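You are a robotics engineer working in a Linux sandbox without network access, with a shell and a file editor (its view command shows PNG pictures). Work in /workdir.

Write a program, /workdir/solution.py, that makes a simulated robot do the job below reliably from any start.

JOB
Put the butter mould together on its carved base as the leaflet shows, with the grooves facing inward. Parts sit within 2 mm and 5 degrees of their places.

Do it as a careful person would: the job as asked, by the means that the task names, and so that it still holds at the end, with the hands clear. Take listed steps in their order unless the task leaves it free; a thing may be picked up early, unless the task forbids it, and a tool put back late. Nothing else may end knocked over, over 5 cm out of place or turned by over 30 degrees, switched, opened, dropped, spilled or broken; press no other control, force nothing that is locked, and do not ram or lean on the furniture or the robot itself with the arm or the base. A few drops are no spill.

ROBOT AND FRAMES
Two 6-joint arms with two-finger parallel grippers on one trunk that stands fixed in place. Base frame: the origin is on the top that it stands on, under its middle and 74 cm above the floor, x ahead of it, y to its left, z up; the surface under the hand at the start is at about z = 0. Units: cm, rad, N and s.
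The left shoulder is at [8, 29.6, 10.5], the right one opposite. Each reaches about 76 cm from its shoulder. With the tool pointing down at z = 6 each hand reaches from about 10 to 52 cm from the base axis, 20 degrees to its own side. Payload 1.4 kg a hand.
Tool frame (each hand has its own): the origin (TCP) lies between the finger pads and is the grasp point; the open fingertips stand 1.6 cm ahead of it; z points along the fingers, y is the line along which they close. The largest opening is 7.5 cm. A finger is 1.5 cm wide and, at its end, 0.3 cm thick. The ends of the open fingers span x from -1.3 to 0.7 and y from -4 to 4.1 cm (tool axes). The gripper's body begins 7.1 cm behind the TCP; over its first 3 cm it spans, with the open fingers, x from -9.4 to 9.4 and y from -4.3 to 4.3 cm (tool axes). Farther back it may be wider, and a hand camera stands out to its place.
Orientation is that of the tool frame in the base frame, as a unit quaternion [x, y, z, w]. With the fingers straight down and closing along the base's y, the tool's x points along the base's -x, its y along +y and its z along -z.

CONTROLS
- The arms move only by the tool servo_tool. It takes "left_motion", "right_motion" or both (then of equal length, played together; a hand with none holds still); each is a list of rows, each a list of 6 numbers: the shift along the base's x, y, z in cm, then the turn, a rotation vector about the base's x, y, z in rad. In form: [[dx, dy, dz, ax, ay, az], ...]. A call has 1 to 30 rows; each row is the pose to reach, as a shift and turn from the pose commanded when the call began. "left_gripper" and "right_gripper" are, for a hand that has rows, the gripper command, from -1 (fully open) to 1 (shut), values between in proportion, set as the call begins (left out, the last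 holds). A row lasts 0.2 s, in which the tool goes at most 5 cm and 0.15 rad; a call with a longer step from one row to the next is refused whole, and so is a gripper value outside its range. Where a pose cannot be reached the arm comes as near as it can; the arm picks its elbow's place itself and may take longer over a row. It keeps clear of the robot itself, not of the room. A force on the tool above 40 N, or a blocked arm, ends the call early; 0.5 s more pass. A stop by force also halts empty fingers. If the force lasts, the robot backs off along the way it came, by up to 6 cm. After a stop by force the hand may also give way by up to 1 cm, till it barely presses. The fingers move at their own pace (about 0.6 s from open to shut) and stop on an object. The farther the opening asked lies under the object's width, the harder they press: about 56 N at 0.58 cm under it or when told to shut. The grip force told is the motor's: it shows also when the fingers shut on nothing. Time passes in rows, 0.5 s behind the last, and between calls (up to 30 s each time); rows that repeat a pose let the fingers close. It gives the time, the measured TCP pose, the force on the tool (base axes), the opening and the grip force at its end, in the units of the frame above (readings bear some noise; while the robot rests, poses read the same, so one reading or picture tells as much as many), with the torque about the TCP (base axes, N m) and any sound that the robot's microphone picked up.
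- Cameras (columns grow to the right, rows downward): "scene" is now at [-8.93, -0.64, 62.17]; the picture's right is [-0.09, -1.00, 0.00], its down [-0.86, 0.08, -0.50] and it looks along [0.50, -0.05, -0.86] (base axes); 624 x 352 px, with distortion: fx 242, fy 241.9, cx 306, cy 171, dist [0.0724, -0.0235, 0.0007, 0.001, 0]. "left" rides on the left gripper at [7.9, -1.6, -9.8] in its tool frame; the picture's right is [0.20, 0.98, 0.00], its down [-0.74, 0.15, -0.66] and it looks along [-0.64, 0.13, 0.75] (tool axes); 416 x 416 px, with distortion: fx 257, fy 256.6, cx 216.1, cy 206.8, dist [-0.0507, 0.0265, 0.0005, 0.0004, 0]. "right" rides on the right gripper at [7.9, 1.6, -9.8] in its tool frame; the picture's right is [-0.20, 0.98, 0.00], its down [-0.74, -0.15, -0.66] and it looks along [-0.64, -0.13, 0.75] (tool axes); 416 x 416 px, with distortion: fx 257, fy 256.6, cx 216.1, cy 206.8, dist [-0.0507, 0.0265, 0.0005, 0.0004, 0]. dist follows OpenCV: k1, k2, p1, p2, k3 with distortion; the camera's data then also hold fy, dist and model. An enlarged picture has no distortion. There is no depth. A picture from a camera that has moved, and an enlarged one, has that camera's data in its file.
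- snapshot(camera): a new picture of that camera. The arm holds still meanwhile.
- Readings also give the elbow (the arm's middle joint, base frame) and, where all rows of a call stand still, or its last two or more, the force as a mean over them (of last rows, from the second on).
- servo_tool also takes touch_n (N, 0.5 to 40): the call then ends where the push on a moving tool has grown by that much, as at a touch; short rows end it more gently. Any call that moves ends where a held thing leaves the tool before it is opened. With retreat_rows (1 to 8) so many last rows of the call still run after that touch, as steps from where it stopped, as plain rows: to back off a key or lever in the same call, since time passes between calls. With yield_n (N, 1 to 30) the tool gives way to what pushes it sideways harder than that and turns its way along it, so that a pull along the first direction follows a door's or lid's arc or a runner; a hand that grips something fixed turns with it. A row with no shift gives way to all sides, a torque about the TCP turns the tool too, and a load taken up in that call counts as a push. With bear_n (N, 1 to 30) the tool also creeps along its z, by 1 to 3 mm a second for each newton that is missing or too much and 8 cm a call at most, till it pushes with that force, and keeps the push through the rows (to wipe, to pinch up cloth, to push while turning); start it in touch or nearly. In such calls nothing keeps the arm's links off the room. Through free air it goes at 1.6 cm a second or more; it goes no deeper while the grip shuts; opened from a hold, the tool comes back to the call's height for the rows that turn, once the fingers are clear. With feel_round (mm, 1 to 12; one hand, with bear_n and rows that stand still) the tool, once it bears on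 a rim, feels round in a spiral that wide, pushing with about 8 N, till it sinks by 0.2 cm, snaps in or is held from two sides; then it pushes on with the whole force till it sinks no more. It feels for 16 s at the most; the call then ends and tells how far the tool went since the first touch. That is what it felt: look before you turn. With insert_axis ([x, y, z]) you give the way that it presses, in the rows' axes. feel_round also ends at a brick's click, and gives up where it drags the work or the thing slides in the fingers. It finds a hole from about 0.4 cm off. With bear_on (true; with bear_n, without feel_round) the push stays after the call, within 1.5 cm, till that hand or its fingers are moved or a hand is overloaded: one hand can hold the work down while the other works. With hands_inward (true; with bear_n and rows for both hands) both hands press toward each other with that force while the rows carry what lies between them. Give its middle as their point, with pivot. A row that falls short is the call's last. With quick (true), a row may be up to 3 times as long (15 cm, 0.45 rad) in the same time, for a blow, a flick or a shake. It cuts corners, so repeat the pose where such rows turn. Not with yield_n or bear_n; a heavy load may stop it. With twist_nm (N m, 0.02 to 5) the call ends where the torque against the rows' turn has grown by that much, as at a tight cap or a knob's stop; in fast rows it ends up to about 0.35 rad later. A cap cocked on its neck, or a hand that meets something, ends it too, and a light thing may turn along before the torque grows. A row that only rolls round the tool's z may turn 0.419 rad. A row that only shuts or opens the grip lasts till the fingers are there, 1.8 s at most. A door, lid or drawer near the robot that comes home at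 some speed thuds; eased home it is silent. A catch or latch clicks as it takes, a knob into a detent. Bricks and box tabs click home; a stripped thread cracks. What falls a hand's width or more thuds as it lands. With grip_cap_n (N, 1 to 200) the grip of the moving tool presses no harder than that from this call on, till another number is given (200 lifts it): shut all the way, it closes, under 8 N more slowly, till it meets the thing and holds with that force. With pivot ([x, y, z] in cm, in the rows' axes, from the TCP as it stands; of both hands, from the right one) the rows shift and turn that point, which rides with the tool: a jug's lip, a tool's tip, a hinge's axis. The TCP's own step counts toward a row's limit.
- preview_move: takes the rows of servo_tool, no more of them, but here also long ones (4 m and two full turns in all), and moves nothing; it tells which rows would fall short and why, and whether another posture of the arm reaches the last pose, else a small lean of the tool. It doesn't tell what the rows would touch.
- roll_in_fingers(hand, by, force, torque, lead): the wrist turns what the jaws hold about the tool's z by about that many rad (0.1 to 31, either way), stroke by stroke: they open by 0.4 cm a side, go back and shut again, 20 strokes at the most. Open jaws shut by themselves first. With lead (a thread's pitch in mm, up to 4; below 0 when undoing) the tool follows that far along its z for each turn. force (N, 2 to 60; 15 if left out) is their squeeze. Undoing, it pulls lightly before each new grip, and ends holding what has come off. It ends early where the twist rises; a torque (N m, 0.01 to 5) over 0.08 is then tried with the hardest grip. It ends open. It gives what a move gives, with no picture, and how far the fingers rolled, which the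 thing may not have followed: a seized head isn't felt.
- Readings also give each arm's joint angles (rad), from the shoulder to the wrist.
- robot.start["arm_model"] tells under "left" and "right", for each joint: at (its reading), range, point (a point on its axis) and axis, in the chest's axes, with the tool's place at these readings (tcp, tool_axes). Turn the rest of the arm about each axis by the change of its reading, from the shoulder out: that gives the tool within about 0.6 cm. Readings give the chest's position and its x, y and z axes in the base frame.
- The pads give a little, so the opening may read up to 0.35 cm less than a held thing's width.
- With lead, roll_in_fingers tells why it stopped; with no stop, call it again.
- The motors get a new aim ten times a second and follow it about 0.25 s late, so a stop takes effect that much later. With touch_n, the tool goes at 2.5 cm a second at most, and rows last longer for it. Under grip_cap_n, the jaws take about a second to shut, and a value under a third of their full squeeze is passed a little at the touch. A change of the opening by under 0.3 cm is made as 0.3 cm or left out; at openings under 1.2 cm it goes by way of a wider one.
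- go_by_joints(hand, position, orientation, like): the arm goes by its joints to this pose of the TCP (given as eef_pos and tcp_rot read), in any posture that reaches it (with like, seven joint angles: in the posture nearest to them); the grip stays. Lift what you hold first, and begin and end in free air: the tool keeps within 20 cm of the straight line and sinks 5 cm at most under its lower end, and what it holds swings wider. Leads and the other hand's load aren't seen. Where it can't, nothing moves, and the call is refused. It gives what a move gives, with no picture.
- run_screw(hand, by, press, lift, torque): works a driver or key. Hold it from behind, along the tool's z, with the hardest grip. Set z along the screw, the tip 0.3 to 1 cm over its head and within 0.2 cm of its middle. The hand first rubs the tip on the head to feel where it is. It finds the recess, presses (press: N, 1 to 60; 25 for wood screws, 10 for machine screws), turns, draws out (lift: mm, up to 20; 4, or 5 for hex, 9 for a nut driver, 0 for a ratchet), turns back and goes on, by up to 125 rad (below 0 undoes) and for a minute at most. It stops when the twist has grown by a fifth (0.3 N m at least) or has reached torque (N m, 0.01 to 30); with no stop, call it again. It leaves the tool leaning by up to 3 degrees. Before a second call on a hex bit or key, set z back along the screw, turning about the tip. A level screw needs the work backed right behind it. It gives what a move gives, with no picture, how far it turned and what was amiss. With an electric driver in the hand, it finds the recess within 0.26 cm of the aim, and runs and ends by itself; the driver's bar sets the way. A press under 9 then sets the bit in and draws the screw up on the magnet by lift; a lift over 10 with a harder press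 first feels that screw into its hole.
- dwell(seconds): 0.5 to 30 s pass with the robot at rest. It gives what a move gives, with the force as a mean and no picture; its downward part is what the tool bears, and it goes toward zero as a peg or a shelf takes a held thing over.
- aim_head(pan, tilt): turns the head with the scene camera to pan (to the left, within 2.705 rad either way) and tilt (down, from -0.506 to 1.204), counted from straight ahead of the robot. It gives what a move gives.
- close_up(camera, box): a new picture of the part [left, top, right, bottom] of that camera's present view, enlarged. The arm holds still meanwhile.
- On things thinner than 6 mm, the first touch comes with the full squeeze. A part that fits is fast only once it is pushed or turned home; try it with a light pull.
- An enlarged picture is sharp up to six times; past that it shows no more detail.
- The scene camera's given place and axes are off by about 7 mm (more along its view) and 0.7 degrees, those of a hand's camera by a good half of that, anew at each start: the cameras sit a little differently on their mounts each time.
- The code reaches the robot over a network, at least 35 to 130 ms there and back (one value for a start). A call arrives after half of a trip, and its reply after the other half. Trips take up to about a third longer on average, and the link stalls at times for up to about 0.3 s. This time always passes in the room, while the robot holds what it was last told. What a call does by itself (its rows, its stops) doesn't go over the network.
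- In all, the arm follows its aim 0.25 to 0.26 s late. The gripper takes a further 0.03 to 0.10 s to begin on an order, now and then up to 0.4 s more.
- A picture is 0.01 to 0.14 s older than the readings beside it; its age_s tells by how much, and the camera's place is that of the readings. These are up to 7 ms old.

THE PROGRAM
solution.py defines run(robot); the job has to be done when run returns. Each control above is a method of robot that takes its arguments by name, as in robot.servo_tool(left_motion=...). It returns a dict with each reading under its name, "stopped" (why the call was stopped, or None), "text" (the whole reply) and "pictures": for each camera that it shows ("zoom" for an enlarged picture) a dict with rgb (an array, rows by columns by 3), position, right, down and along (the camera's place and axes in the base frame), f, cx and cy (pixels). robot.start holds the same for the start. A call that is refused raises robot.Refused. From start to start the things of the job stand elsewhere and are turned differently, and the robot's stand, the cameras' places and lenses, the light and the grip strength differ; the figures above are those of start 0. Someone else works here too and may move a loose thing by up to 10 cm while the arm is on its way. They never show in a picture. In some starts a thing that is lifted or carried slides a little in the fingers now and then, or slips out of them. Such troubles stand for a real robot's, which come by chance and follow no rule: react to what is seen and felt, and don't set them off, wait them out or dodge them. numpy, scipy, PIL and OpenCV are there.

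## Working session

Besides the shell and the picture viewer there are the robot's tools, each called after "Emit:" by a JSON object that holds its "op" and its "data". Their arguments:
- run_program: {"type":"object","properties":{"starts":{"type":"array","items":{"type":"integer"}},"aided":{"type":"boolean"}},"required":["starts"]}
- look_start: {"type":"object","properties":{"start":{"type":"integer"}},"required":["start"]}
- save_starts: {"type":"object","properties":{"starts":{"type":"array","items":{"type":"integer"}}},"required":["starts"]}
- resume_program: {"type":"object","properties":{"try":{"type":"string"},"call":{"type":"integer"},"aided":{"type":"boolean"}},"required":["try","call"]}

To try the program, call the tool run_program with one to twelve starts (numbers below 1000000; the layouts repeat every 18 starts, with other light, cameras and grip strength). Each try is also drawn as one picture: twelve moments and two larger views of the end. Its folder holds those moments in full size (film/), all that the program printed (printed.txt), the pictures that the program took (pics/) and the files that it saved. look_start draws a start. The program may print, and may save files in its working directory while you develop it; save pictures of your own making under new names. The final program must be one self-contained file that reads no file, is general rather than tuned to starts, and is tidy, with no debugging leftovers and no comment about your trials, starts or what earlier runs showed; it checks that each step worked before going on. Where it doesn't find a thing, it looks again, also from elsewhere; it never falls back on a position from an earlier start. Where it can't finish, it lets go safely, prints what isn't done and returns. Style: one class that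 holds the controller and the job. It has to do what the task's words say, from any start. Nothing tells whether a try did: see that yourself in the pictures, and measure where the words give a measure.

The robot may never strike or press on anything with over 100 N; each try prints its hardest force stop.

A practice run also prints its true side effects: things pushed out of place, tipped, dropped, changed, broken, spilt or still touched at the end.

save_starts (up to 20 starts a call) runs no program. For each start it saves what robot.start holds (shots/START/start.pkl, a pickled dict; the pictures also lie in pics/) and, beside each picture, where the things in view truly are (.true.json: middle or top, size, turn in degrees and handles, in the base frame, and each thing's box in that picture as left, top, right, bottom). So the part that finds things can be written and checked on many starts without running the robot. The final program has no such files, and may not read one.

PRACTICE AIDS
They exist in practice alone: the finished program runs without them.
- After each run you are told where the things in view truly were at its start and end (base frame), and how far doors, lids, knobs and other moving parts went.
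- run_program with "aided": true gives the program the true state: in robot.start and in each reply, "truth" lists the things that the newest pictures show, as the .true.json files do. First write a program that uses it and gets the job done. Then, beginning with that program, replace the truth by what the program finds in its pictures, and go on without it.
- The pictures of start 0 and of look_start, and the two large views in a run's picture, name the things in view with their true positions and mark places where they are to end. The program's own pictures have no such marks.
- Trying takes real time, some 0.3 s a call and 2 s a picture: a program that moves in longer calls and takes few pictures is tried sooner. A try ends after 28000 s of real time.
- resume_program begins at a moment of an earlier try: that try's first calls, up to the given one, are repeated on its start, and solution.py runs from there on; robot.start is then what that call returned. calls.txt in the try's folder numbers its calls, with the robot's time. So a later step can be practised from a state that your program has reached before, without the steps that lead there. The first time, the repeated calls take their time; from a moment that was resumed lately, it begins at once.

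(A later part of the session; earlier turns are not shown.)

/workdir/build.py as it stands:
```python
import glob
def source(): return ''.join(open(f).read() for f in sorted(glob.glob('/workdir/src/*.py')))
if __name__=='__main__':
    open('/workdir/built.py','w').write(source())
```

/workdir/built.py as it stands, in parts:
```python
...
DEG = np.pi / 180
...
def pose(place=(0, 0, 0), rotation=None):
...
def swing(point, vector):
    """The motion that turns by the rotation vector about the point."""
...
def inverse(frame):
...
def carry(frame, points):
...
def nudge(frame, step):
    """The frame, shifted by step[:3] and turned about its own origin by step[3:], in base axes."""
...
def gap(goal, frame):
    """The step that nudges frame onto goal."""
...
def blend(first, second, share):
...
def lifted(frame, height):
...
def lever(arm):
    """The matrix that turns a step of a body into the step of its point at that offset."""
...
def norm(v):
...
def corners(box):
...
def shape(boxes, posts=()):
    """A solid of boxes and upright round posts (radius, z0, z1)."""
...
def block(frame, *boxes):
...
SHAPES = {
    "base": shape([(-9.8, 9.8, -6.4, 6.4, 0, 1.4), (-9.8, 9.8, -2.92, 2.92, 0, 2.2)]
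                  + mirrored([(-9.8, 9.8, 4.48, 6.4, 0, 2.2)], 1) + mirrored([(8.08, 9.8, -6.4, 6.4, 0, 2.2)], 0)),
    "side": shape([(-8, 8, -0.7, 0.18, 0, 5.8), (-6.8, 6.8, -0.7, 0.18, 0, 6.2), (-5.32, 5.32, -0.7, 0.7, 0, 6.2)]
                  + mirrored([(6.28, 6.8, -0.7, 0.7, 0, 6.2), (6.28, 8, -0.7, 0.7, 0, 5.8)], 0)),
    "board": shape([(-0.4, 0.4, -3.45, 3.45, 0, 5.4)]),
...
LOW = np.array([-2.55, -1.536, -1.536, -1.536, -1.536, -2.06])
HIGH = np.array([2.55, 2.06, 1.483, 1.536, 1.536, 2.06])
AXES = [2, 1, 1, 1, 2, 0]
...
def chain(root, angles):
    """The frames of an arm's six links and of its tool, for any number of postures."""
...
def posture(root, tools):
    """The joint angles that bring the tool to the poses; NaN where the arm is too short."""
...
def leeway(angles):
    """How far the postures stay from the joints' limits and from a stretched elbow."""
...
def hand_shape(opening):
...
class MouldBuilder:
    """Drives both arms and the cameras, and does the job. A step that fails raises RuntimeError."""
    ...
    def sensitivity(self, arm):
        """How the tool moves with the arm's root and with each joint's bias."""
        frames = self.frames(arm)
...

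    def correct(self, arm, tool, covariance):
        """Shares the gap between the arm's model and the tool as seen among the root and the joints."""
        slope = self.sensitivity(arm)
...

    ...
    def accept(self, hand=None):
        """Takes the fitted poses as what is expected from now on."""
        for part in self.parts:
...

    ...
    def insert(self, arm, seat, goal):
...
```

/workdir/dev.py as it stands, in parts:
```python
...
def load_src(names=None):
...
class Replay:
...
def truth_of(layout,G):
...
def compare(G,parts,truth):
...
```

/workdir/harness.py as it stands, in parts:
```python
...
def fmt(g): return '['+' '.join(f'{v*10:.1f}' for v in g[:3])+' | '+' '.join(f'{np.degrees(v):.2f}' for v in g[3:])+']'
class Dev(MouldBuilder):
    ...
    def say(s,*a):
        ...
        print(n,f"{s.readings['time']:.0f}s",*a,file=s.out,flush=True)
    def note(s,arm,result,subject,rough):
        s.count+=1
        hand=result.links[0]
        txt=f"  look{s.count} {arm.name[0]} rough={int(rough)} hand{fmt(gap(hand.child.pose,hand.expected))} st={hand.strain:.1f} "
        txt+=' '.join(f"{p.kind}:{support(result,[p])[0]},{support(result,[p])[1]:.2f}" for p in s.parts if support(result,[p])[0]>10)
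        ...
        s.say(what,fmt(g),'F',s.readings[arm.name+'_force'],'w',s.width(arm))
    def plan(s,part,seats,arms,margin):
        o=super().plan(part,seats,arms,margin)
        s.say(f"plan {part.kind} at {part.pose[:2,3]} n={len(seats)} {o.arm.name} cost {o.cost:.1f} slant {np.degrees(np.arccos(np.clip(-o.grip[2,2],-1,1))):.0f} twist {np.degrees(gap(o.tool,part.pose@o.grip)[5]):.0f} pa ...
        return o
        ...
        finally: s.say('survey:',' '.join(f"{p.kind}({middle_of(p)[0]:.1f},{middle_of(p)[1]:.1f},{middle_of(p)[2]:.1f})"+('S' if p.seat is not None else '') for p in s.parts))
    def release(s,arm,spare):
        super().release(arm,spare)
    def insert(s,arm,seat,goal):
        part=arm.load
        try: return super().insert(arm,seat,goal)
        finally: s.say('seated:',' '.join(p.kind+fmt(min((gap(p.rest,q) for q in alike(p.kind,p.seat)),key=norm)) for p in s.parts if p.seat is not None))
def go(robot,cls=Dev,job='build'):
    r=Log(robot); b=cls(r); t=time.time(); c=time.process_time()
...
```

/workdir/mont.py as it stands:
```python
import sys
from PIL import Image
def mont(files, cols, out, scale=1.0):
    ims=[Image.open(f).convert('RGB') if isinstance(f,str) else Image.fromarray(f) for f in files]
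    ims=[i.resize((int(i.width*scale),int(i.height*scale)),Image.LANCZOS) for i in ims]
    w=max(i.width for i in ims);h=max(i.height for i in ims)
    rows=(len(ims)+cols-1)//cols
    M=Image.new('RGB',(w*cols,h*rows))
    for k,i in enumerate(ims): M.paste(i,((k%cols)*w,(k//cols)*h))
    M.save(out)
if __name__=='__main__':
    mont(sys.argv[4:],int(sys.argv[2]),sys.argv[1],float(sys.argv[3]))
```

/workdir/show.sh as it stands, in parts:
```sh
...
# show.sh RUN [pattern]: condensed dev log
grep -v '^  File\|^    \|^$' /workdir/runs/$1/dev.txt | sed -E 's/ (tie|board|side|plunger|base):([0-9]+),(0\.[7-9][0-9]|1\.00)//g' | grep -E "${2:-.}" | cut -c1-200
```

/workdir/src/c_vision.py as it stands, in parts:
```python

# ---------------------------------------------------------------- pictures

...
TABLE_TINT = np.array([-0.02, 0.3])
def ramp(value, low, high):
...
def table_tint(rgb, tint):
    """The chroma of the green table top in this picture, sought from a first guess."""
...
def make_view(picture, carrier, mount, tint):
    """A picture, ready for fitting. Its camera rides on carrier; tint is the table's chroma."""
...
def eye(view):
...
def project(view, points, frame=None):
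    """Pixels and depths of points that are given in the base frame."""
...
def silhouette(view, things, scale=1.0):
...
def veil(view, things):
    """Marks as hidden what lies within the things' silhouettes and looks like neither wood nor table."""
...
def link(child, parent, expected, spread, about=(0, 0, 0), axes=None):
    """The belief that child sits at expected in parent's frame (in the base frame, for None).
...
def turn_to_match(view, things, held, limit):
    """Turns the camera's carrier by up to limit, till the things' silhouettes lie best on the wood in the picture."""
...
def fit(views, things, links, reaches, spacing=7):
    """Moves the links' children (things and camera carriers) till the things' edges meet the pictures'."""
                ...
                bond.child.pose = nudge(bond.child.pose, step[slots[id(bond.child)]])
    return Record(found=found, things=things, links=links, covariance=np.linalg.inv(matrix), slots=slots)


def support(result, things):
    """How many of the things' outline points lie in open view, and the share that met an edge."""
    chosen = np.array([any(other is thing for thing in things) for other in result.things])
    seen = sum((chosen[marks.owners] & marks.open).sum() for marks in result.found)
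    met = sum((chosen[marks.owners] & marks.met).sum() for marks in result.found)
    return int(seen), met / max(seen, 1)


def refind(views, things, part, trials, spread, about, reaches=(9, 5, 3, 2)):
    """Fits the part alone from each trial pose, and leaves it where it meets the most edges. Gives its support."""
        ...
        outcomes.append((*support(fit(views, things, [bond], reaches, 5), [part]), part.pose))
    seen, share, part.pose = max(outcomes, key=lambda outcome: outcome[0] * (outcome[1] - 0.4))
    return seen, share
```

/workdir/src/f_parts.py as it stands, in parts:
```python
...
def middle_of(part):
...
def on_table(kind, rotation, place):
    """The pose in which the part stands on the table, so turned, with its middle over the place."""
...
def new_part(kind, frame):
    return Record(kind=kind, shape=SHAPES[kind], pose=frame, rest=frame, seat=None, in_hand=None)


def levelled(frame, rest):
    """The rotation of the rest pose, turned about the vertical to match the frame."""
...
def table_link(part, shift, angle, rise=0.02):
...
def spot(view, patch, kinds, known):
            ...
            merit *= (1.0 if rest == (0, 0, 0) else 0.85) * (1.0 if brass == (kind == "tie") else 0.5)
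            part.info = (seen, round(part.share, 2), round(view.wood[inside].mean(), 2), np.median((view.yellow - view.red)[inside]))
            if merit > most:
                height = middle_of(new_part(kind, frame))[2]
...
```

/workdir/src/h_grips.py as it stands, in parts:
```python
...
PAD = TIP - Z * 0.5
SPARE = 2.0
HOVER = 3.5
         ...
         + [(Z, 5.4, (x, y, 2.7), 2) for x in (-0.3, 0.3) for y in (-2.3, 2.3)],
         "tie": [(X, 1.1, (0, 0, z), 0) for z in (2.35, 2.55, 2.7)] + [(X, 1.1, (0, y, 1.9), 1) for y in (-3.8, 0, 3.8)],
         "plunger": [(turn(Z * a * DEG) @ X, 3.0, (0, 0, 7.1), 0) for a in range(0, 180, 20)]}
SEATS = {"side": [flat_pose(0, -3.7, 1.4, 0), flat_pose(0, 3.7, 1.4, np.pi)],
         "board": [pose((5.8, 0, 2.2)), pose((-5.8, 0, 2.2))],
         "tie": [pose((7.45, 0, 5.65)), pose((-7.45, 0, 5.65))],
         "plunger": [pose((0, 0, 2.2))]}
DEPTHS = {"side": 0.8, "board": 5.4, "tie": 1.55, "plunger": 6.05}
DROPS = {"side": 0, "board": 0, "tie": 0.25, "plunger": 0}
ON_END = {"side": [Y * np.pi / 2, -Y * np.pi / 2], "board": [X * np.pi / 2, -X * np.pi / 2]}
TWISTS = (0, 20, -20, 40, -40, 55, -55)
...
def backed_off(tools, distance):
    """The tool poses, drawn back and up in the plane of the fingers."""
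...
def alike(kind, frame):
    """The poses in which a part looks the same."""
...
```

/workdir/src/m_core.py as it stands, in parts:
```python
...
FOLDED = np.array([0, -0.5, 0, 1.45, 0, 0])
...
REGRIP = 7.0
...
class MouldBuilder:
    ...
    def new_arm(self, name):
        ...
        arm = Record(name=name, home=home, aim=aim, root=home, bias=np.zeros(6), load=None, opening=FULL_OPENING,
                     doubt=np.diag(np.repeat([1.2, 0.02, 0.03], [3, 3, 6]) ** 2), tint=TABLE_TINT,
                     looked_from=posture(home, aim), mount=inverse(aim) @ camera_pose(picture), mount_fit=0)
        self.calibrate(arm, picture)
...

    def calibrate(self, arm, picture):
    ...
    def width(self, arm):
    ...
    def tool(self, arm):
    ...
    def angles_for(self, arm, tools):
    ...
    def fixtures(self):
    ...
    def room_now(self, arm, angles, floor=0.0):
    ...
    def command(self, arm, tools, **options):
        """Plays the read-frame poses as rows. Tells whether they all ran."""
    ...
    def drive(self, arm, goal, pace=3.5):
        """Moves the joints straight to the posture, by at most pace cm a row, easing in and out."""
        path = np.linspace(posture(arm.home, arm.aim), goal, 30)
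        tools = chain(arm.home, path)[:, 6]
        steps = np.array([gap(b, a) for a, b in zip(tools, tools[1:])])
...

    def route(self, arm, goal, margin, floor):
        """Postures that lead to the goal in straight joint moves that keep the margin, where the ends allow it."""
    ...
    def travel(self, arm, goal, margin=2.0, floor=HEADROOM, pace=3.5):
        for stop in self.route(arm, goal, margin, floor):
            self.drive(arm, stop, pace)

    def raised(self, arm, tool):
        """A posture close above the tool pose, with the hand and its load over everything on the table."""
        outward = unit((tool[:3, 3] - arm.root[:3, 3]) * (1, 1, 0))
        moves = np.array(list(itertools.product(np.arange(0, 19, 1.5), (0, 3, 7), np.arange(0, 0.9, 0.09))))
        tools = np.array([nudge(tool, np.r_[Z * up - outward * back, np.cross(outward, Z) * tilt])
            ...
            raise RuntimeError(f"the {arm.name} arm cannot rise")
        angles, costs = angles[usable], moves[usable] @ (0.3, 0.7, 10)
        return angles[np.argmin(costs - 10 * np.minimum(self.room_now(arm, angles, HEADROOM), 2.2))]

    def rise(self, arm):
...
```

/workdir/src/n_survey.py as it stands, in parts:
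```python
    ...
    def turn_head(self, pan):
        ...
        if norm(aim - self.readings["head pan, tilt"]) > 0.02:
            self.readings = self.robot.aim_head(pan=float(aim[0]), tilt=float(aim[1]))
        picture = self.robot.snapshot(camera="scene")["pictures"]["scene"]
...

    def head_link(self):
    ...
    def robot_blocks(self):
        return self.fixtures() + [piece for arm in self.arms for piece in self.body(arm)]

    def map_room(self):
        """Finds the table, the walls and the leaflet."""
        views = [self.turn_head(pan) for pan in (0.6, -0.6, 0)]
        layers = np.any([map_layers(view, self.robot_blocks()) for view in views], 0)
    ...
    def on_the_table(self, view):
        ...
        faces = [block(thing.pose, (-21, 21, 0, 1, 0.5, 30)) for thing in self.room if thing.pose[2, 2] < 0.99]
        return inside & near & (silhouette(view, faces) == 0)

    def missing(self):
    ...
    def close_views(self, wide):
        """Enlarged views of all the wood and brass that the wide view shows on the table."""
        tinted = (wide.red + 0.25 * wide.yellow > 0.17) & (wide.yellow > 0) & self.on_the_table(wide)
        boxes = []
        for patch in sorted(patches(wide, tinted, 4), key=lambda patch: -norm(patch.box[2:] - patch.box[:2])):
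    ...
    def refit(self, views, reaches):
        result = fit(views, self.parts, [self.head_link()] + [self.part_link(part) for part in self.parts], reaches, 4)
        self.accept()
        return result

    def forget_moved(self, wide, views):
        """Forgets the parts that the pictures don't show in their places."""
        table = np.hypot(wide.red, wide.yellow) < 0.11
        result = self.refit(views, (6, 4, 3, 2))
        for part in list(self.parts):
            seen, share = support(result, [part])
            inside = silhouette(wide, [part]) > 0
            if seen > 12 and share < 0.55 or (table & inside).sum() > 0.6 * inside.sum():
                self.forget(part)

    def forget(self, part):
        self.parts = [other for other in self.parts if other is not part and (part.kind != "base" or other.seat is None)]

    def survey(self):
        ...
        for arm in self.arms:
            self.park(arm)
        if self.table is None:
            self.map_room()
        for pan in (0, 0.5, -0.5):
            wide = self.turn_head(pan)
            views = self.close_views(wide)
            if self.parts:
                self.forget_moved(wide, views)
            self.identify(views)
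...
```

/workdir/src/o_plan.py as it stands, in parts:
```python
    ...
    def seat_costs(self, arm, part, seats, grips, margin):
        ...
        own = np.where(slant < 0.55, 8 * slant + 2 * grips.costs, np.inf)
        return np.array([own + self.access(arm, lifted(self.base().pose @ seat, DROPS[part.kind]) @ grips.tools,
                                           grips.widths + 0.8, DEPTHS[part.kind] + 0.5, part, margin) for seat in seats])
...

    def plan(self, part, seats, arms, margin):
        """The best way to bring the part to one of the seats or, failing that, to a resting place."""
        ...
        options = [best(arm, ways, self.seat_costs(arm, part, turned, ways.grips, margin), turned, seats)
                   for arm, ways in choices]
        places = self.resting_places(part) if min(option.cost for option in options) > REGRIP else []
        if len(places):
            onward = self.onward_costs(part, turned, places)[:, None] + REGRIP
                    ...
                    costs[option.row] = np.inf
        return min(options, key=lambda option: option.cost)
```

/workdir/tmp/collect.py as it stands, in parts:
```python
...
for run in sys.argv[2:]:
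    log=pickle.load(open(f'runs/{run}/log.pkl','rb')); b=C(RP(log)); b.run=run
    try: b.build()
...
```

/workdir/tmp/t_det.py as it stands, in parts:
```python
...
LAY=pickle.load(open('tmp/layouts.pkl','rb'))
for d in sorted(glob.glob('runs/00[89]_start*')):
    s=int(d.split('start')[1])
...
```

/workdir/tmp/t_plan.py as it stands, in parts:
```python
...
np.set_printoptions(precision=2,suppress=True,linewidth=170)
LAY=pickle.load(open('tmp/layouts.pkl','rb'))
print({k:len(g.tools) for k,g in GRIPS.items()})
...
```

```bash
cd /workdir && for s in 12 9 2 4; do grep -E "down seen|down \[|entered" runs/012_start$s/dev.txt | sed -E 's/^[0-9]+ [0-9]+s //; s/ F .*//' | paste - - - | cut -c1-170; done; grep -ho "st=[0-9.]*" runs/012*/dev.txt | cut -c4- | sort -n | awk '{a[NR]=$1} END{print NR,a[int(NR*.5)],a[int(NR*.9)],a[int(NR*.97)],a[NR-2],a[NR-1],a[NR]}'
python3 - <<'E'
import sys; sys.path.insert(0,'/workdir')
from dev import *
G=load_src(); globals().update(G)
class R: pass
o=[]
for i in range(18):
    r=R(); r.start=pickle.load(open(f'shots/{i}/start.pkl','rb')); b=MouldBuilder(r); o.append([round(a.mount_fit,2) for a in b.arms])
print(o)
E
```

```text
entered [-0.2 -0.2 -0.4 | -0.29 0.12 0.07]	down [-0.1 -0.2 0.4 | -0.29 0.12 0.07]	down seen [-0.3 -0.1 0.6 | -0.20 0.02 0.01]
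entered [0.9 -0.3 -0.2 | -0.23 -0.20 0.12]	down [0.8 -0.4 0.8 | -0.23 -0.20 0.12]	down seen [0.3 -0.0 0.9 | -0.15 0.11 -0.19]
entered [0.9 0.1 6.4 | -0.66 0.29 -0.20]	entered [0.8 -0.2 -0.8 | -0.39 -0.14 -0.06]	down [-0.1 -0.9 0.5 | -0.39 -0.14 -0.06]
down seen [0.1 -0.9 1.4 | -0.88 -0.16 0.03]	entered [0.5 -0.1 -1.5 | -0.01 -0.09 -0.01]	down [-0.5 -0.6 1.0 | -0.02 -0.11 -0.12]
down seen [-0.5 0.3 1.1 | 0.32 -0.17 0.06]	entered [0.8 -0.7 -4.4 | 0.13 -0.58 0.31]	down [0.5 -0.0 1.9 | -0.07 -0.43 0.09]
down seen [0.2 -0.3 1.0 | -0.86 -0.53 0.06]	entered [0.4 -0.3 -1.6 | 0.13 -0.43 0.15]	down [0.3 -1.0 1.4 | -0.08 -0.37 0.15]
down seen [0.0 -0.3 1.9 | -0.19 -0.35 0.11]	entered [1.4 -1.0 -3.2 | -0.12 -0.55 0.15]	down [0.5 0.0 0.4 | -0.14 -0.35 -0.07]
down seen [1.4 2.0 2.9 | 1.04 -1.25 0.77]		
entered [-1.5 0.4 0.5 | -0.12 -0.07 -0.13]	down [0.1 -0.5 1.0 | -0.12 -0.07 -0.02]	down seen [-0.2 -0.0 1.5 | -0.08 -0.03 0.03]
entered [-0.1 -0.3 0.4 | -0.08 -0.28 -0.13]	down [1.0 -0.6 0.9 | -0.23 -0.09 0.01]	down seen [-0.3 -0.2 1.3 | -0.13 -0.09 0.02]
entered [-0.1 1.0 -1.0 | -0.03 -0.17 0.02]	down [0.4 0.6 2.7 | -0.03 -0.18 0.02]	down seen [-0.6 1.4 2.3 | 0.25 -0.08 -0.00]
entered [0.5 1.0 -0.7 | -0.03 -0.28 0.21]	down [0.5 1.4 3.0 | -0.03 -0.28 0.21]	down seen [-0.1 1.3 1.8 | 0.98 -0.15 0.36]
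entered [0.3 1.7 -2.9 | 0.43 -0.05 0.06]	down [0.4 2.3 5.1 | 0.53 -0.12 -0.09]	down seen [-0.3 2.5 4.4 | 0.70 -0.05 0.31]
entered [-1.1 0.5 -2.3 | 0.25 -0.02 0.04]	down [-0.4 -0.5 2.1 | 0.08 -0.06 0.10]	down seen [-0.1 0.6 2.7 | 0.00 -0.20 0.17]
entered [-0.6 1.9 -3.6 | 0.66 0.00 0.01]	down [-0.1 1.7 2.6 | 0.10 -0.13 0.12]	down seen [0.2 2.3 2.4 | 0.90 -0.30 0.20]
entered [0.6 -0.2 0.8 | 0.16 -0.42 0.26]	down [0.9 -0.1 1.7 | 0.16 -0.42 0.26]	down seen [0.4 -0.0 2.2 | 0.33 -0.23 0.18]
entered [0.2 0.6 0.1 | 0.24 0.04 0.03]	down [0.9 0.9 0.6 | 0.31 -0.11 0.03]	down seen [0.6 -0.3 0.5 | 0.54 -0.16 0.02]
entered [0.3 -0.2 -0.6 | 0.15 -0.41 -0.02]	down [1.3 0.2 1.1 | -0.01 -0.36 -0.06]	down seen [0.7 -0.5 1.8 | -0.74 -0.24 -0.22]
entered [0.1 -0.1 0.3 | 0.24 -0.18 -0.01]	down [1.3 0.3 0.9 | 0.13 -0.48 0.01]	down seen [0.6 -0.4 0.2 | -0.02 -0.57 -0.17]
entered [-1.1 0.4 -1.8 | 0.08 0.08 0.02]	down [-0.2 -0.4 0.9 | -0.02 0.03 0.03]	down seen [0.1 -0.0 1.5 | 0.06 0.06 -0.17]
entered [-2.0 0.3 -3.1 | 0.41 0.44 -0.03]	down [-1.5 -0.5 4.6 | 0.09 0.28 -0.15]	down seen [-1.8 -0.5 5.1 | 0.27 0.20 -0.14]
entered [-0.7 -0.6 -1.9 | 0.28 0.12 -0.01]	down [-0.2 0.3 1.6 | 0.29 -0.02 0.12]	down seen [-2.1 0.9 2.5 | 0.79 0.67 -0.46]
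entered [-0.2 -0.5 0.6 | 0.05 -0.49 0.27]	down [0.3 -0.3 1.2 | -0.06 -0.44 0.37]	down seen [0.0 -0.3 1.4 | -0.20 -0.51 0.29]
entered [1.0 0.1 -0.1 | -0.11 -0.27 0.12]	down [1.1 -0.6 0.7 | -0.16 -0.37 0.12]	down seen [0.4 0.1 1.1 | 0.27 -0.33 0.18]
entered [0.5 0.4 -0.5 | -0.11 0.01 0.13]	down [0.4 -1.2 0.8 | -0.22 -0.02 0.13]	down seen [0.5 -0.8 1.1 | -0.22 0.03 -0.08]
entered [0.1 0.8 -1.7 | 0.06 0.00 0.30]	down [0.6 0.2 1.5 | -0.01 -0.14 0.32]	down seen [0.5 -0.2 2.1 | -0.60 -0.14 0.19]
entered [-0.9 -0.2 -1.4 | -0.06 -0.14 0.04]	down [-1.2 -0.3 1.7 | -0.06 -0.14 0.04]	down seen [-1.0 -0.3 1.5 | 0.03 -0.19 0.04]
entered [-1.4 0.4 -1.6 | 0.26 0.41 0.22]	down [-1.0 -0.8 5.5 | -0.19 0.25 0.23]	down seen [-1.2 -1.1 5.7 | -0.30 0.24 0.39]
entered [-0.3 -0.0 -0.7 | 0.13 -0.04 0.15]	down [-0.3 0.7 0.5 | 0.09 0.05 0.03]	down seen [-1.2 -0.8 -0.5 | 0.12 0.39 -0.40]
238 0.7 1.2 1.9 2.5 2.9 4.7
[[1.0, 0.9], [0.97, 0.93], [0.96, 0.97], [0.9, 0.99], [0.94, 0.99], [0.94, 0.94], [0.75, 0.9], [0.82, 0.72], [0.88, 0.82], [0.96, 0.99], [1.0, 0.93], [0.96, 0.79], [0.72, 0.88], [0.91, 0.87], [0.94, 0.78], [0.9, 0.78], [0.93, 0.85], [0.94, 0.82]]
```

```bash
cd /workdir && python3 - <<'E'
def edit(p,*pairs):
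    s=open(p).read()
    for a,b in pairs:
        assert s.count(a)==1,(p,a,s.count(a))
        s=s.replace(a,b)
    open(p,'w').write(s)
edit('src/c_vision.py',('outcome[0] * (outcome[1] - 0.4))','outcome[0] * (outcome[1] - 0.6))'))
edit('src/h_grips.py',
 ('[pose((7.45, 0, 5.65)), pose((-7.45, 0, 5.65))]','[pose((7.4, 0, 5.8)), pose((-7.4, 0, 5.8))]'),
 ('"tie": 1.55, "plunger": 6.05}','"tie": 1.4, "plunger": 6.05}'),
 ('DROPS = {"side": 0, "board": 0, "tie": 0.25, "plunger": 0}\n',''),
 ('for z in (2.35, 2.55, 2.7)]','for z in (2.2, 2.4, 2.6)]'))
edit('src/o_plan.py',
 ('lifted(self.base().pose @ seat, DROPS[part.kind]) @ grips.tools','lifted(self.base().pose @ seat, 0.1) @ grips.tools'),
 ('def plan(self, part, seats, arms, margin):','def plan(self, part, seats, arms, margin, direct=True):'),
 ('''                   for arm, ways in choices]
        places = self.resting_places(part) if min(option.cost for option in options) > REGRIP else []
''','''                   for arm, ways in choices if direct]
        places = self.resting_places(part) if all(option.cost > REGRIP for option in options) else []
'''),
 ('''        return min(options, key=lambda option: option.cost)
''','''        return min(options, key=lambda option: option.cost, default=Record(cost=np.inf))
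'''))
edit('src/f_parts.py',
 ('rest=frame, seat=None, in_hand=None)','rest=frame, on_base=False, seat=None, in_hand=None, tries=0)'),
 ('''            part.info = (seen, round(part.share, 2), round(view.wood[inside].mean(), 2), np.median((view.yellow - view.red)[inside]))
''',''))
edit('src/m_core.py',
 ('''SHAKE = ''','''FIRST_DOUBT = np.diag(np.repeat([1.2, 0.02, 0.03], [3, 3, 6]) ** 2)
SHAKE = '''),
 ('''                     doubt=np.diag(np.repeat([1.2, 0.02, 0.03], [3, 3, 6]) ** 2), tint=TABLE_TINT,
''','''                     doubt=FIRST_DOUBT, sag=np.zeros(6), lost=False, tint=TABLE_TINT,
'''),
 ('''        path = np.linspace(posture(arm.home, arm.aim), goal, 30)
''','''        arm.sag = np.zeros(6)
        path = np.linspace(posture(arm.home, arm.aim), goal, 30)
'''),
 ('''    def raised(self, arm, tool):
        """A posture close above the tool pose, with the hand and its load over everything on the table."""
''','''    def raised(self, arm, tool, subject=None):
        """A posture close above the tool pose, over everything on the table and with the subject in view."""
'''),
 ('(0, 3, 7), np.arange(0, 0.9, 0.09))))','(0, 3, 7, 12), np.arange(-0.27, 0.9, 0.09))))'),
 ('''        angles, costs = angles[usable], moves[usable] @ (0.3, 0.7, 10)
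''','''        angles, costs = angles[usable], np.abs(moves[usable]) @ (0.3, 0.7, 10)
        if subject is not None:
            points = (inverse(tools[usable] @ arm.mount) @ subject.pose)[:, :3] @ np.c_[corners(subject.shape.bounds), [1] * 8].T
            costs += 30 * ramp(np.abs(points[:, :2]).max(1) / np.maximum(points[:, 2], 1), 0.6, 0.9).mean(1)
'''),
 ('''        for stop in self.route(arm, goal, margin, floor):''','''        if not leeway(goal) >= 0:
            raise RuntimeError(f"out of the {arm.name} arm's reach")
        for stop in self.route(arm, goal, margin, floor):'''))
E
cat > src/p_look.py <<'E'

    # ------------------------------------------------------------ the hand cameras

    def hand_view(self, arm):
        picture = self.robot.snapshot(camera=arm.name)["pictures"][arm.name]
        if arm.mount_fit < 0.7 and arm.load is None:
            self.calibrate(arm, picture)
        arm.tint = table_tint(picture["rgb"], arm.tint)
        hand = Record(pose=self.tool(arm))
        return veil(make_view(picture, hand, arm.mount, arm.tint), [Record(pose=hand.pose, shape=hand_shape(self.width(arm)))])

    def mould_view(self):
        spots = project(self.head.wide, carry(self.base().pose, corners(np.array([(-9.8, -6.4, 0), (9.8, 6.4, 11)]))))[0]
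        return self.zoom(self.zoom_box(np.r_[spots.min(0), spots.max(0)], 5))

    def sensitivity(self, arm):
        """How the tool moves with the arm's root and with each joint's bias."""
        frames = self.frames(arm)
        place = frames[6, :3, 3]
        joints = [np.r_[np.cross(frame[:3, axis], place - frame[:3, 3]), frame[:3, axis]] for frame, axis in zip(frames, AXES)]
        return np.c_[lever(place - arm.root[:3, 3]), np.transpose(joints)]

    def correct(self, arm, tool, covariance):
        """Shares the gap between the arm's model and the tool as seen among the root and the joints."""
        slope = self.sensitivity(arm)
        expected = slope @ arm.doubt @ slope.T
        gain = arm.doubt @ slope.T @ np.linalg.inv(expected)
        for _ in range(3):
            step = gain @ gap(tool, self.tool(arm))
            arm.root, arm.bias = nudge(arm.root, step[:6]), arm.bias + step[6:]
        arm.doubt = arm.doubt - gain @ (expected - covariance) @ gain.T

    def part_link(self, part, hand=None):
        if part.in_hand is not None:
            spin = 0.05 if part.kind == "plunger" else 0.008
            return link(part, hand, part.in_hand, (0.3, 0.05, 0.3, 0.008, 0.05, spin), carry(inverse(part.in_hand), PAD))
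        if part.on_base:
            return link(part, self.base(), part.rest, (0.08, 0.08, 0.05, 0.015, 0.015, 0.015))
        return table_link(part, 0.15 if part.kind == "base" else 0.3, 0.01 if part.kind == "base" else 0.03)

    def accept(self, hand=None):
        """Takes the fitted poses as what is expected from now on."""
        for part in self.parts:
            if part.in_hand is not None:
                part.in_hand = part.in_hand if hand is None else inverse(hand.pose) @ part.pose
            elif part.on_base:
                part.rest = inverse(self.base().pose) @ part.pose
            else:
                part.rest = on_table(part.kind, levelled(part.pose, part.rest), middle_of(part))

    def fit_hand(self, views, bond, reaches):
        links = [bond] + [self.part_link(part, bond.child) for part in self.parts] + [self.head_link()] * (len(views) - 1)
        return fit(views, self.parts, links, reaches)

    def lock_on(self, arm, views):
        """Fits the hand to the parts that stand in its view; first from where it should be, then from farther off."""
        hand, slope = views[0].carrier, self.sensitivity(arm)
        spread = slope @ arm.doubt @ slope.T
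        blur = np.sqrt(np.trace(spread[:3, :3]) / 15 ** 2 + np.trace(spread[3:, 3:]))
        bodies, held = self.parts + [hand, self.head], [arm.load] * (arm.load is not None)
        before, bond, outcomes = [body.pose for body in bodies], link(hand, None, hand.pose, spread), []
        for sweep in (0, 2 * blur + 0.05, 2 * blur + 0.15)[int(blur > 0.035):]:
            for body, frame in zip(bodies, before):
                body.pose = frame
            if sweep:
                turn_to_match(views[0], self.standing(), held, sweep)
                for part in held:
                    part.pose = hand.pose @ part.in_hand
            result = self.fit_hand(views, bond, (14, 9, 5, 3, 2) if sweep else (7, 4, 2.5, 2))
            seen, share = support(result, self.standing(), 1)
            self.note(arm, result, sweep)
            if bond.strain < 5 and (share > 0.5 or seen < 15):
                outcomes.append((seen * (share - 0.4), result, [body.pose for body in bodies]))
                if share > 0.72 or seen < 15:
                    break
        _, result, poses = max(outcomes, key=lambda outcome: outcome[0], default=(0, None, before))
        for body, frame in zip(bodies, poses):
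            body.pose = frame
        return result

    def refind_load(self, arm, views, result):
        """Seeks a load that has slid or swung in the fingers."""
        part, hand = arm.load, views[0].carrier
        trials = [hand.pose @ pose((x, 0, z)) @ swing(PAD, Y * angle) @ part.in_hand
                  for x, z in ((0, 0), (0, 0.8), (0.8, 0.3), (-0.8, 0.3)) for angle in (0, 0.25, -0.25, 0.5, -0.5)]
        refind(views, self.parts, part, trials, (0.4, 0.4, 0.4, 0.1, 0.1, 0.1), carry(inverse(part.in_hand), PAD))
        part.in_hand = inverse(hand.pose) @ part.pose
        return self.fit_hand(views, result.links[0], (4, 2.5, 2))

    def look(self, arm, subject=None, scene=False):
        """Measures the hand and its load against the parts. The subject must be seen where it is expected."""
        moved = min(norm(self.angles(arm) - arm.looked_from), 1.0)
        arm.doubt = arm.doubt + np.diag(np.repeat([0.03 + 0.1 * moved, 0.0005, 0.002 + 0.005 * moved], [3, 3, 6]) ** 2)
        arm.looked_from = self.angles(arm)
        views = [self.hand_view(arm)] + ([self.mould_view()] if scene else [])
        result = self.lock_on(arm, views)
        if result is not None and arm.load is not None and doubted(result, arm.load, 0.65):
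            result = self.refind_load(arm, views, result)
            self.note(arm, result, -1)
        if result is None or subject is not None and doubted(result, subject, 0.45):
            arm.lost = True
            raise RuntimeError(f"the {arm.name} hand does not see the parts where they were")
        self.correct(arm, views[0].carrier.pose, result.covariance[:6, :6])
        self.accept(views[0].carrier)
        if arm.load is not None and doubted(result, arm.load, 0.45):
            raise RuntimeError(f"cannot tell how the {arm.load.kind} sits in the fingers")
        return views

    def note(self, *_):
        pass

    def check_seat(self, part, views):
        """Measures a part that stands on the base; it keeps its seat only if it is there."""
        middle = part.shape.bounds.mean(0)
        place = self.base().pose @ nearest(part.kind, part.seat, part.rest)
        axis = X if part.kind == "side" else Y
        trials = [lifted(place @ swing(middle, axis * angle), rise) for rise in (0, 0.4) for angle in (0, 0.35, -0.35)]
        for tried in (trials[:1], trials):
            seen, share = refind(views, self.parts, part, tried, (0.2, 0.2, 0.2, 0.08, 0.08, 0.08), middle, (5, 3, 2, 2))
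            part.rest = inverse(self.base().pose) @ part.pose
            seated = misfit(part.kind, part.rest, part.seat) < 1
            self.trace_seat(part, seen, share)
            if seated and share > 0.75:
                return
        if seen > 15 and share < 0.55:
            self.forget(part)
            raise RuntimeError(f"the {part.kind} is not in its place")
        if seen > 15 and not seated:
            part.seat = None

    def trace_seat(self, *_):
        pass
E
cat > src/q_job.py <<'E'

    # ------------------------------------------------------------ handling

    def aims(self, arm, tools):
        """The joint angles to command for the tool poses, with the arm's sag made up for."""
        angles = self.angles_for(arm, tools) + arm.sag
        if leeway(angles).min() < 0:
            raise RuntimeError(f"out of the {arm.name} arm's reach")
        return angles

    def play(self, arm, angles):
        return self.command(arm, chain(arm.home, np.clip(angles, LOW, HIGH))[:, 6])

    def glide(self, arm, goal, pace=1.0):
        """Moves the tool to the goal in a straight line."""
        start = self.tool(arm)
        step = gap(goal, start)
        count = min(int(max(norm(step[:3]), norm(step[3:]) * 20) / pace) + 2, 30)
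        self.play(arm, self.aims(arm, np.array([blend(start, goal, (k + 1) / count) for k in range(count)])))

    def settle(self, arm, goal, size=1.0, free=False):
        """Works the joints to and fro round the goal, less and less, so that their friction lets them come to it."""
        angles = self.aims(arm, goal)
        self.play(arm, [angles + size * SHAKE * (1 - k / 8) * (-1) ** k for k in range(8) for _ in range(2)] + [angles])
        if free:
            arm.sag = np.clip(angles - self.angles(arm), -0.02, 0.02)

    def lift(self, arm, height):
        """Raises the hand straight up, as far as the arm allows."""
        tools = np.array([lifted(self.tool(arm), h) for h in np.linspace(0, height, 8)])
        within = np.cumprod(leeway(self.angles_for(arm, tools) + arm.sag) > 0.005).sum()
        if within > 1:
            self.glide(arm, tools[within - 1])

    def take(self, part, seats):
        choice = self.plan(part, seats, self.arms, 0.07)
        if choice.cost == np.inf:
            raise RuntimeError(f"no way to take the {part.kind}")
        arm = choice.arm
        for other in self.arms:
            if other is not arm:
                self.park(other)
        self.rise(arm)
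        self.set_opening(arm, max(choice.opening, 5))
        self.travel(arm, self.raised(arm, choice.tool, part))
        self.watch()
        self.look(arm, part)
        choice = self.plan(part, seats, [arm], 0.04)
        if choice.cost == np.inf:
            raise RuntimeError(f"no way to take the {part.kind}")
        in_part = inverse(part.pose) @ choice.tool
        self.set_opening(arm, choice.opening)
        self.travel(arm, self.angles_for(arm, backed_off(choice.tool, HOVER)), 1.0, 0.0, 2.0)
        self.look(arm, part, part.on_base)
        self.glide(arm, backed_off(part.pose @ in_part, HOVER - 1))
        self.glide(arm, part.pose @ in_part)
        self.settle(arm, part.pose @ in_part)
        self.trace('at grip', arm, part.pose @ in_part)
        self.set_opening(arm, 0)
        if abs(self.width(arm) - choice.width + 0.1) > 0.35:
            self.set_opening(arm, choice.opening)
            raise RuntimeError(f"the fingers missed the {part.kind}")
        arm.load, part.gripped, part.in_hand = part, self.width(arm), inverse(choice.grip)
        self.lift(arm, DEPTHS[part.kind] + 1 if part.on_base else 2)
        part.on_base = False
        self.look(arm)
        return arm

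    def trace(self, *_):
        pass

    def release(self, arm, spare):
        part, arm.load = arm.load, None
        part.in_hand = None
        self.set_opening(arm, part.gripped + spare)
        self.glide(arm, backed_off(self.tool(arm), HOVER))

    def put_down(self, arm, place):
        part = arm.load
        self.travel(arm, self.raised(arm, place @ inverse(part.in_hand)))
        self.watch()
        self.look(arm)
        self.travel(arm, self.angles_for(arm, lifted(place, 2.5) @ inverse(part.in_hand)), 1.0, 0.0, 2.0)
        self.look(arm)
        self.glide(arm, lifted(place, -0.4) @ inverse(part.in_hand), 0.5)
        self.trace('put down', arm, place @ inverse(part.in_hand))
        part.pose = part.rest = on_table(part.kind, place[:3, :3], middle_of(part))
        self.release(arm, SPARE)
        self.look(arm, part)

    def insert(self, arm, seat, goal):
        """Sets the load into the seat. A tie comes down a little outside it and slides in against the sides' steps."""
        part, base, depth = arm.load, self.base(), DEPTHS[arm.load.kind]
        outward = X * np.sign(goal[0, 3]) * 0.3 * (part.kind == "tie")

        def tool_at(height, shift):
            return base.pose @ pose(shift + Z * height) @ goal @ inverse(part.in_hand)

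        self.travel(arm, self.raised(arm, tool_at(depth + 1, outward), base))
        self.watch()
        self.look(arm, base)
        self.travel(arm, self.angles_for(arm, tool_at(depth + 1, outward)), 0.8, 0.0, 2.0)
        self.settle(arm, tool_at(depth + 1, outward), free=True)
        self.look(arm, base, True)
        for attempt in range(5):
            shift = outward + self.chance.normal(0, 0.03 * attempt, 3) * (1, 1, 0)
            self.settle(arm, tool_at(depth + 0.3, shift))
            self.look(arm, base, True)
            self.trace('hover seen', arm, tool_at(depth + 0.3, shift))
            angles = self.aims(arm, np.array([tool_at(h, shift) for h in np.linspace(depth + 0.3, depth - 0.7, 20)]))
            self.play(arm, np.r_[angles + SHAKE * 0.8 * (-1) ** (np.arange(20)[:, None] // 2), angles[-1:]])
            self.trace('entered', arm, tool_at(depth - 0.7, shift))
            if gap(self.tool(arm), tool_at(depth, shift))[2] < -0.3 and self.push_home(arm, seat, tool_at, outward):
                break
            self.glide(arm, tool_at(depth + 0.5, outward), 0.5)
        else:
            raise RuntimeError(f"the {part.kind} does not go in")
        part.on_base, part.seat, part.rest, part.pose = True, seat, goal, base.pose @ goal
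        self.release(arm, 0.9)
        self.check_seat(part, self.look(arm, base, True))

    def push_home(self, arm, seat, tool_at, outward):
        """Lowers a load that has entered its seat. Tells whether the pictures show it there."""
        self.glide(arm, tool_at(-0.1, outward), 0.4)
        for push in (0.4, 0.8):
            if outward.any() or push > 0.4:
                self.settle(arm, tool_at(-0.4 * push, -push * outward), 0.8)
            self.look(arm, self.base(), True)
            self.trace('down seen', arm, tool_at(0, 0 * X))
            if misfit(arm.load.kind, inverse(self.base().pose) @ arm.load.pose, seat) < 0.9:
                return True
        return False

    # ------------------------------------------------------------ the job

    def free_seats(self, kind):
        return [seat for seat in SEATS[kind] if not any(part.seat is seat for part in self.parts)]

    def next_kind(self):
        return next((kind for kind in SEATS if self.free_seats(kind)), None)

    def choose(self, kind):
        """The next part of this kind, and the seats that it may go to."""
        loose, seats = [part for part in self.named(kind) if part.seat is None], self.free_seats(kind)
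        if len(loose) == 1 or any(part.on_base for part in loose):
            return max(loose, key=lambda part: part.on_base), seats
        costs = np.minimum([[self.plan(part, [seat], self.arms, 0.07).cost for seat in seats] for part in loose], 100)
        index, seat = np.unravel_index((costs + 0.9 * costs[::-1, ::-1]).argmin(), (2, 2))
        return loose[index], [seats[seat]]

    def advance(self, kind):
        """Brings one part to its seat, or to a place on the table where it can be taken better."""
        arm = next((arm for arm in self.arms if arm.load is not None), None)
        if arm is None:
            part, seats = self.choose(kind)
            arm = self.take(part, seats)
            part.tries = 0
        else:
            part, seats = arm.load, self.free_seats(arm.load.kind)
            part.tries += 1
        choice = self.plan(part, seats, [arm], 0.02, part.kind == kind and part.tries < 2)
        if choice.cost == np.inf:
            raise RuntimeError(f"no way to bring the {part.kind} to its place")
        self.rise(arm)
        if choice.seat is None:
            self.put_down(arm, choice.goal)
        else:
            self.insert(arm, choice.seat, choice.goal)

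    def withdraw(self):
        """Draws both hands up out of the work."""
        for arm in self.arms:
            if self.room_now(arm, self.angles(arm)[None])[0] < 1:
                self.lift(arm, 3 if arm.load is None else DEPTHS[arm.load.kind] + 1)

    def build(self):
        for arm in self.arms:
            self.drive(arm, FOLDED + np.eye(6)[0] * self.angles(arm)[0])
        for _ in range(10):
            try:
                self.withdraw()
                self.survey()
                if self.next_kind() is None:
                    print("The butter mould is put together.")
                    return
                for _ in range(20):
                    if self.next_kind() is not None:
                        self.advance(self.next_kind())
            except (RuntimeError, self.robot.Refused) as trouble:
                self.report(trouble)

    def report(self, trouble):
        print(trouble)
E
python3 - <<'E'
def edit(p,*pairs):
    s=open(p).read()
    for a,b in pairs:
        assert s.count(a)==1,(p,a,s.count(a))
        s=s.replace(a,b)
    open(p,'w').write(s)
import os; os.chdir('/workdir')
edit('src/c_vision.py',
('''def support(result, things):
    """How many of the things' outline points lie in open view, and the share that met an edge."""''',
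'''def support(result, things, views=None):
    """How many of the things' outline points lie open in (the first of) the views, and the share that met an edge."""'''),
('''    seen = sum((chosen[marks.owners] & marks.open).sum() for marks in result.found)
    met = sum((chosen[marks.owners] & marks.met).sum() for marks in result.found)
    return int(seen), met / max(seen, 1)
''','''    found = [marks for marks in result.found if any(marks.view is view for view in result.views[:views])]
    seen = sum((chosen[marks.owners] & marks.open).sum() for marks in found)
    met = sum((chosen[marks.owners] & marks.met).sum() for marks in found)
    return int(seen), met / max(seen, 1)


def doubted(result, thing, least_share):
    seen, share = support(result, [thing])
    return seen > 12 and share < least_share
'''),
('Record(found=found, things=things, links=links, covariance=np.linalg.inv(matrix), slots=slots)','Record(views=views, found=found, things=things, links=links, covariance=np.linalg.inv(matrix))'))
open('src/h_grips.py','a').write('''

def nearest(kind, seat, frame):
    return min(alike(kind, seat), key=lambda same: norm(gap(frame, same)[3:]))


def misfit(kind, frame, seat):
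    """How far a part is seen from the seat, where 1 is the limit. Heights are seen less exactly than places."""
    middle = pose(SHAPES[kind].bounds.mean(0))
    error = gap(frame @ middle, nearest(kind, seat, frame) @ middle)
    return max(abs(error[0]) / 0.2, abs(error[1]) / 0.3, abs(error[2]) / 0.5, norm(error[3:]) / (5 * DEG))
''')
edit('src/n_survey.py',
('''        return self.fixtures() + [piece for arm in self.arms for piece in self.body(arm)]
''','''        return self.fixtures() + [piece for arm in self.arms for piece in self.body(arm)]

    def standing(self):
        return [part for part in self.parts if part.in_hand is None]
'''),
('''        tinted = (wide.red + 0.25 * wide.yellow > 0.17) & (wide.yellow > 0) & self.on_the_table(wide)
''','''        tinted = (wide.red + 0.25 * wide.yellow > 0.17) & (wide.yellow > 0) & self.on_the_table(wide)
'''),
('''        return inside & near & (silhouette(view, faces) == 0)
''','''        loads = [block(arm.load.pose, (arm.load.shape.bounds.T + (-2, 2)).ravel()) for arm in self.arms if arm.load]
        return inside & near & (silhouette(view, faces + loads) == 0)
'''),
('''        result = fit(views, self.parts, [self.head_link()] + [self.part_link(part) for part in self.parts], reaches, 4)
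''','''        parts = self.standing()
        result = fit(views, parts, [self.head_link()] + [self.part_link(part) for part in parts], reaches, 4)
'''),
('''    def forget_moved(self, wide, views):
        """Forgets the parts that the pictures don't show in their places."""
        table = np.hypot(wide.red, wide.yellow) < 0.11
        result = self.refit(views, (6, 4, 3, 2))
        for part in list(self.parts):
            seen, share = support(result, [part])
            inside = silhouette(wide, [part]) > 0
            if seen > 12 and share < 0.55 or (table & inside).sum() > 0.6 * inside.sum():
                self.forget(part)
''','''    def gone(self, wide):
        """The parts in whose places the wide view shows the table."""
        table = np.hypot(wide.red, wide.yellow) < 0.11
        masks = [(part, silhouette(wide, [part]) > 0) for part in self.standing()]
        return [part for part, mask in masks if (table & mask).sum() > (0.3 if part.kind == "base" else 0.7) * mask.sum()]

    def watch(self):
        for part in self.gone(self.turn_head(0)):
            raise RuntimeError(f"a {part.kind} has been moved")

    def forget_moved(self, wide, views):
        """Forgets the parts that the pictures don't show in their places."""
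        for part in self.gone(wide):
            self.forget(part)
        result = self.refit(views, (6, 4, 3, 2))
        for part in self.standing():
            if part.seat is not None and doubted(result, part, 0.65) and not doubted(result, self.base(), 0.55):
                self.check_seat(part, views)
            elif doubted(result, part, 0.55):
                self.forget(part)
'''),
('(part.kind != "base" or other.seat is None)]','(part.kind != "base" or not other.on_base)]'),
('''            self.park(arm)
        if self.table''','''            self.park(arm)
            if arm.lost:
                arm.root, arm.bias, arm.doubt, arm.lost = arm.home, np.zeros(6), FIRST_DOUBT, False
        if self.table'''),
('''            if self.parts:
                self.forget_moved''','''            if self.standing():
                self.forget_moved'''),
('''            if self.parts:
                self.refit''','''            if self.standing():
                self.refit'''))
edit('harness.py',
('def note(s,arm,result,subject,rough):','def note(s,arm,result,rough):'),
('rough={int(rough)}','sw={rough:.2f}'),
('''    def plan(s,part,seats,arms,margin):
        o=super().plan(part,seats,arms,margin)
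''','''    def trace_seat(s,part,seen,share):
        m=pose(part.shape.bounds.mean(0)); s.say('seat',part.kind,seen,f'{share:.2f}',fmt(gap(part.rest@m,nearest(part.kind,part.seat,part.rest)@m)))
    def plan(s,part,seats,arms,margin,direct=True):
        o=super().plan(part,seats,arms,margin,direct)
        if o.cost==np.inf: s.say('plan',part.kind,'none'); return o
'''),
('''    def release(s,arm,spare):
        super().release(arm,spare)
    def insert(s,arm,seat,goal):
        part=arm.load
        try: return super().insert(arm,seat,goal)
        finally: s.say('seated:',' '.join(p.kind+fmt(min((gap(p.rest,q) for q in alike(p.kind,p.seat)),key=norm)) for p in s.parts if p.seat is not None))
''',''))
E
python3 build.py && python3 -c "import built" && cat solution.py && cat > tmp/t_gone.py <<'E'
import sys; sys.path.insert(0,'/workdir')
from dev import *
G=load_src(); globals().update(G)
np.set_printoptions(precision=2,suppress=True,linewidth=170)
LAY=pickle.load(open('tmp/layouts.pkl','rb'))
for d in sorted(glob.glob('runs/00[89]_start*')):
    s=int(d.split('start')[1])
    log=pickle.load(open(d+'/log.pkl','rb')); r=Replay(log); b=MouldBuilder(r)
    r.i=[e[0] for e in log].index('aim_head'); b.readings=log[r.i-1][2]
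    b.map_room()
    views=[b.scene_view(e[2]['pictures']['zoom']) for e in log[r.i:]]
    t=time.time(); b.identify(views); t=time.time()-t
    res=b.refit(views,(3,2,2))
    C=compare(G,b.parts,truth_of(LAY[s],G)); w=b.head.wide
    table = np.hypot(w.red, w.yellow) < 0.11
    print(s,'t',round(t,1),b.missing(),'spread',np.abs(C-C.mean(0)).max(0)[[0,1,5]],'share',min(round(support(res,[p])[1],2) for p in b.parts),'table',np.array([table[silhouette(w,[p])>0].mean() for p in b.parts]).max().round(2),
      'empty',np.array([table[silhouette(w,[new_part(p.kind,pose((-6,0,0))@p.pose)])>0].mean() for p in b.parts]))
E
python3 tmp/t_gone.py
```

```text
import sys
sys.path.insert(0,'/workdir')
import harness
def run(robot): harness.go(robot)
3 t 10.4 [] spread [0.56 0.26 0.42] share 0.64 table 0.07 empty [0.72 0.77 0.77 0.44 0.59 1.   0.8  0.53]
7 t 11.9 [] spread [0.24 0.21 0.66] share 0.87 table 0.06 empty [1.   0.99 1.   0.78 0.75 0.71 0.37 0.88]
9 t 12.2 [] spread [0.11 0.04 0.37] share 0.77 table 0.03 empty [0.56 0.98 0.47 1.   0.33 0.33 0.67 0.83]
0 t 11.0 [] spread [0.14 0.14 0.17] share 0.91 table 0.04 empty [0.67 0.58 1.   1.   0.78 0.34 1.   0.9 ]
1 t 10.2 [] spread [0.16 0.21 0.65] share 0.9 table 0.03 empty [1.   0.75 0.57 0.47 1.   1.   0.52 1.  ]
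11 t 13.2 [] spread [0.14 0.08 0.52] share 0.79 table 0.06 empty [1.   0.7  0.94 0.25 0.53 0.59 0.4  0.68]
12 t 10.4 [] spread [0.27 0.19 0.56] share 0.62 table 0.04 empty [0.34 0.95 1.   0.93 0.81 0.36 1.   0.95]
16 t 10.6 [] spread [0.27 0.29 0.57] share 0.86 table 0.11 empty [1.   1.   1.   0.92 0.53 0.41 1.   0.64]
2 t 10.3 [] spread [0.61 0.34 0.56] share 0.82 table 0.07 empty [0.99 0.98 0.91 0.48 0.9  0.79 0.45 0.86]
4 t 10.5 [] spread [0.13 0.13 1.17] share 0.75 table 0.07 empty [0.59 0.8  0.81 0.55 0.94 0.76 0.49 0.59]
6 t 12.4 [] spread [0.21 0.17 0.37] share 0.88 table 0.03 empty [0.67 0.82 0.97 1.   0.58 0.96 0.83 0.4 ]
```

```bash
cd /workdir && sed -i 's/(0.3 if part.kind == "base" else 0.7)/(0.25 if part.kind == "base" else 0.55)/' src/n_survey.py && python3 build.py
```

```text
(no output)
```

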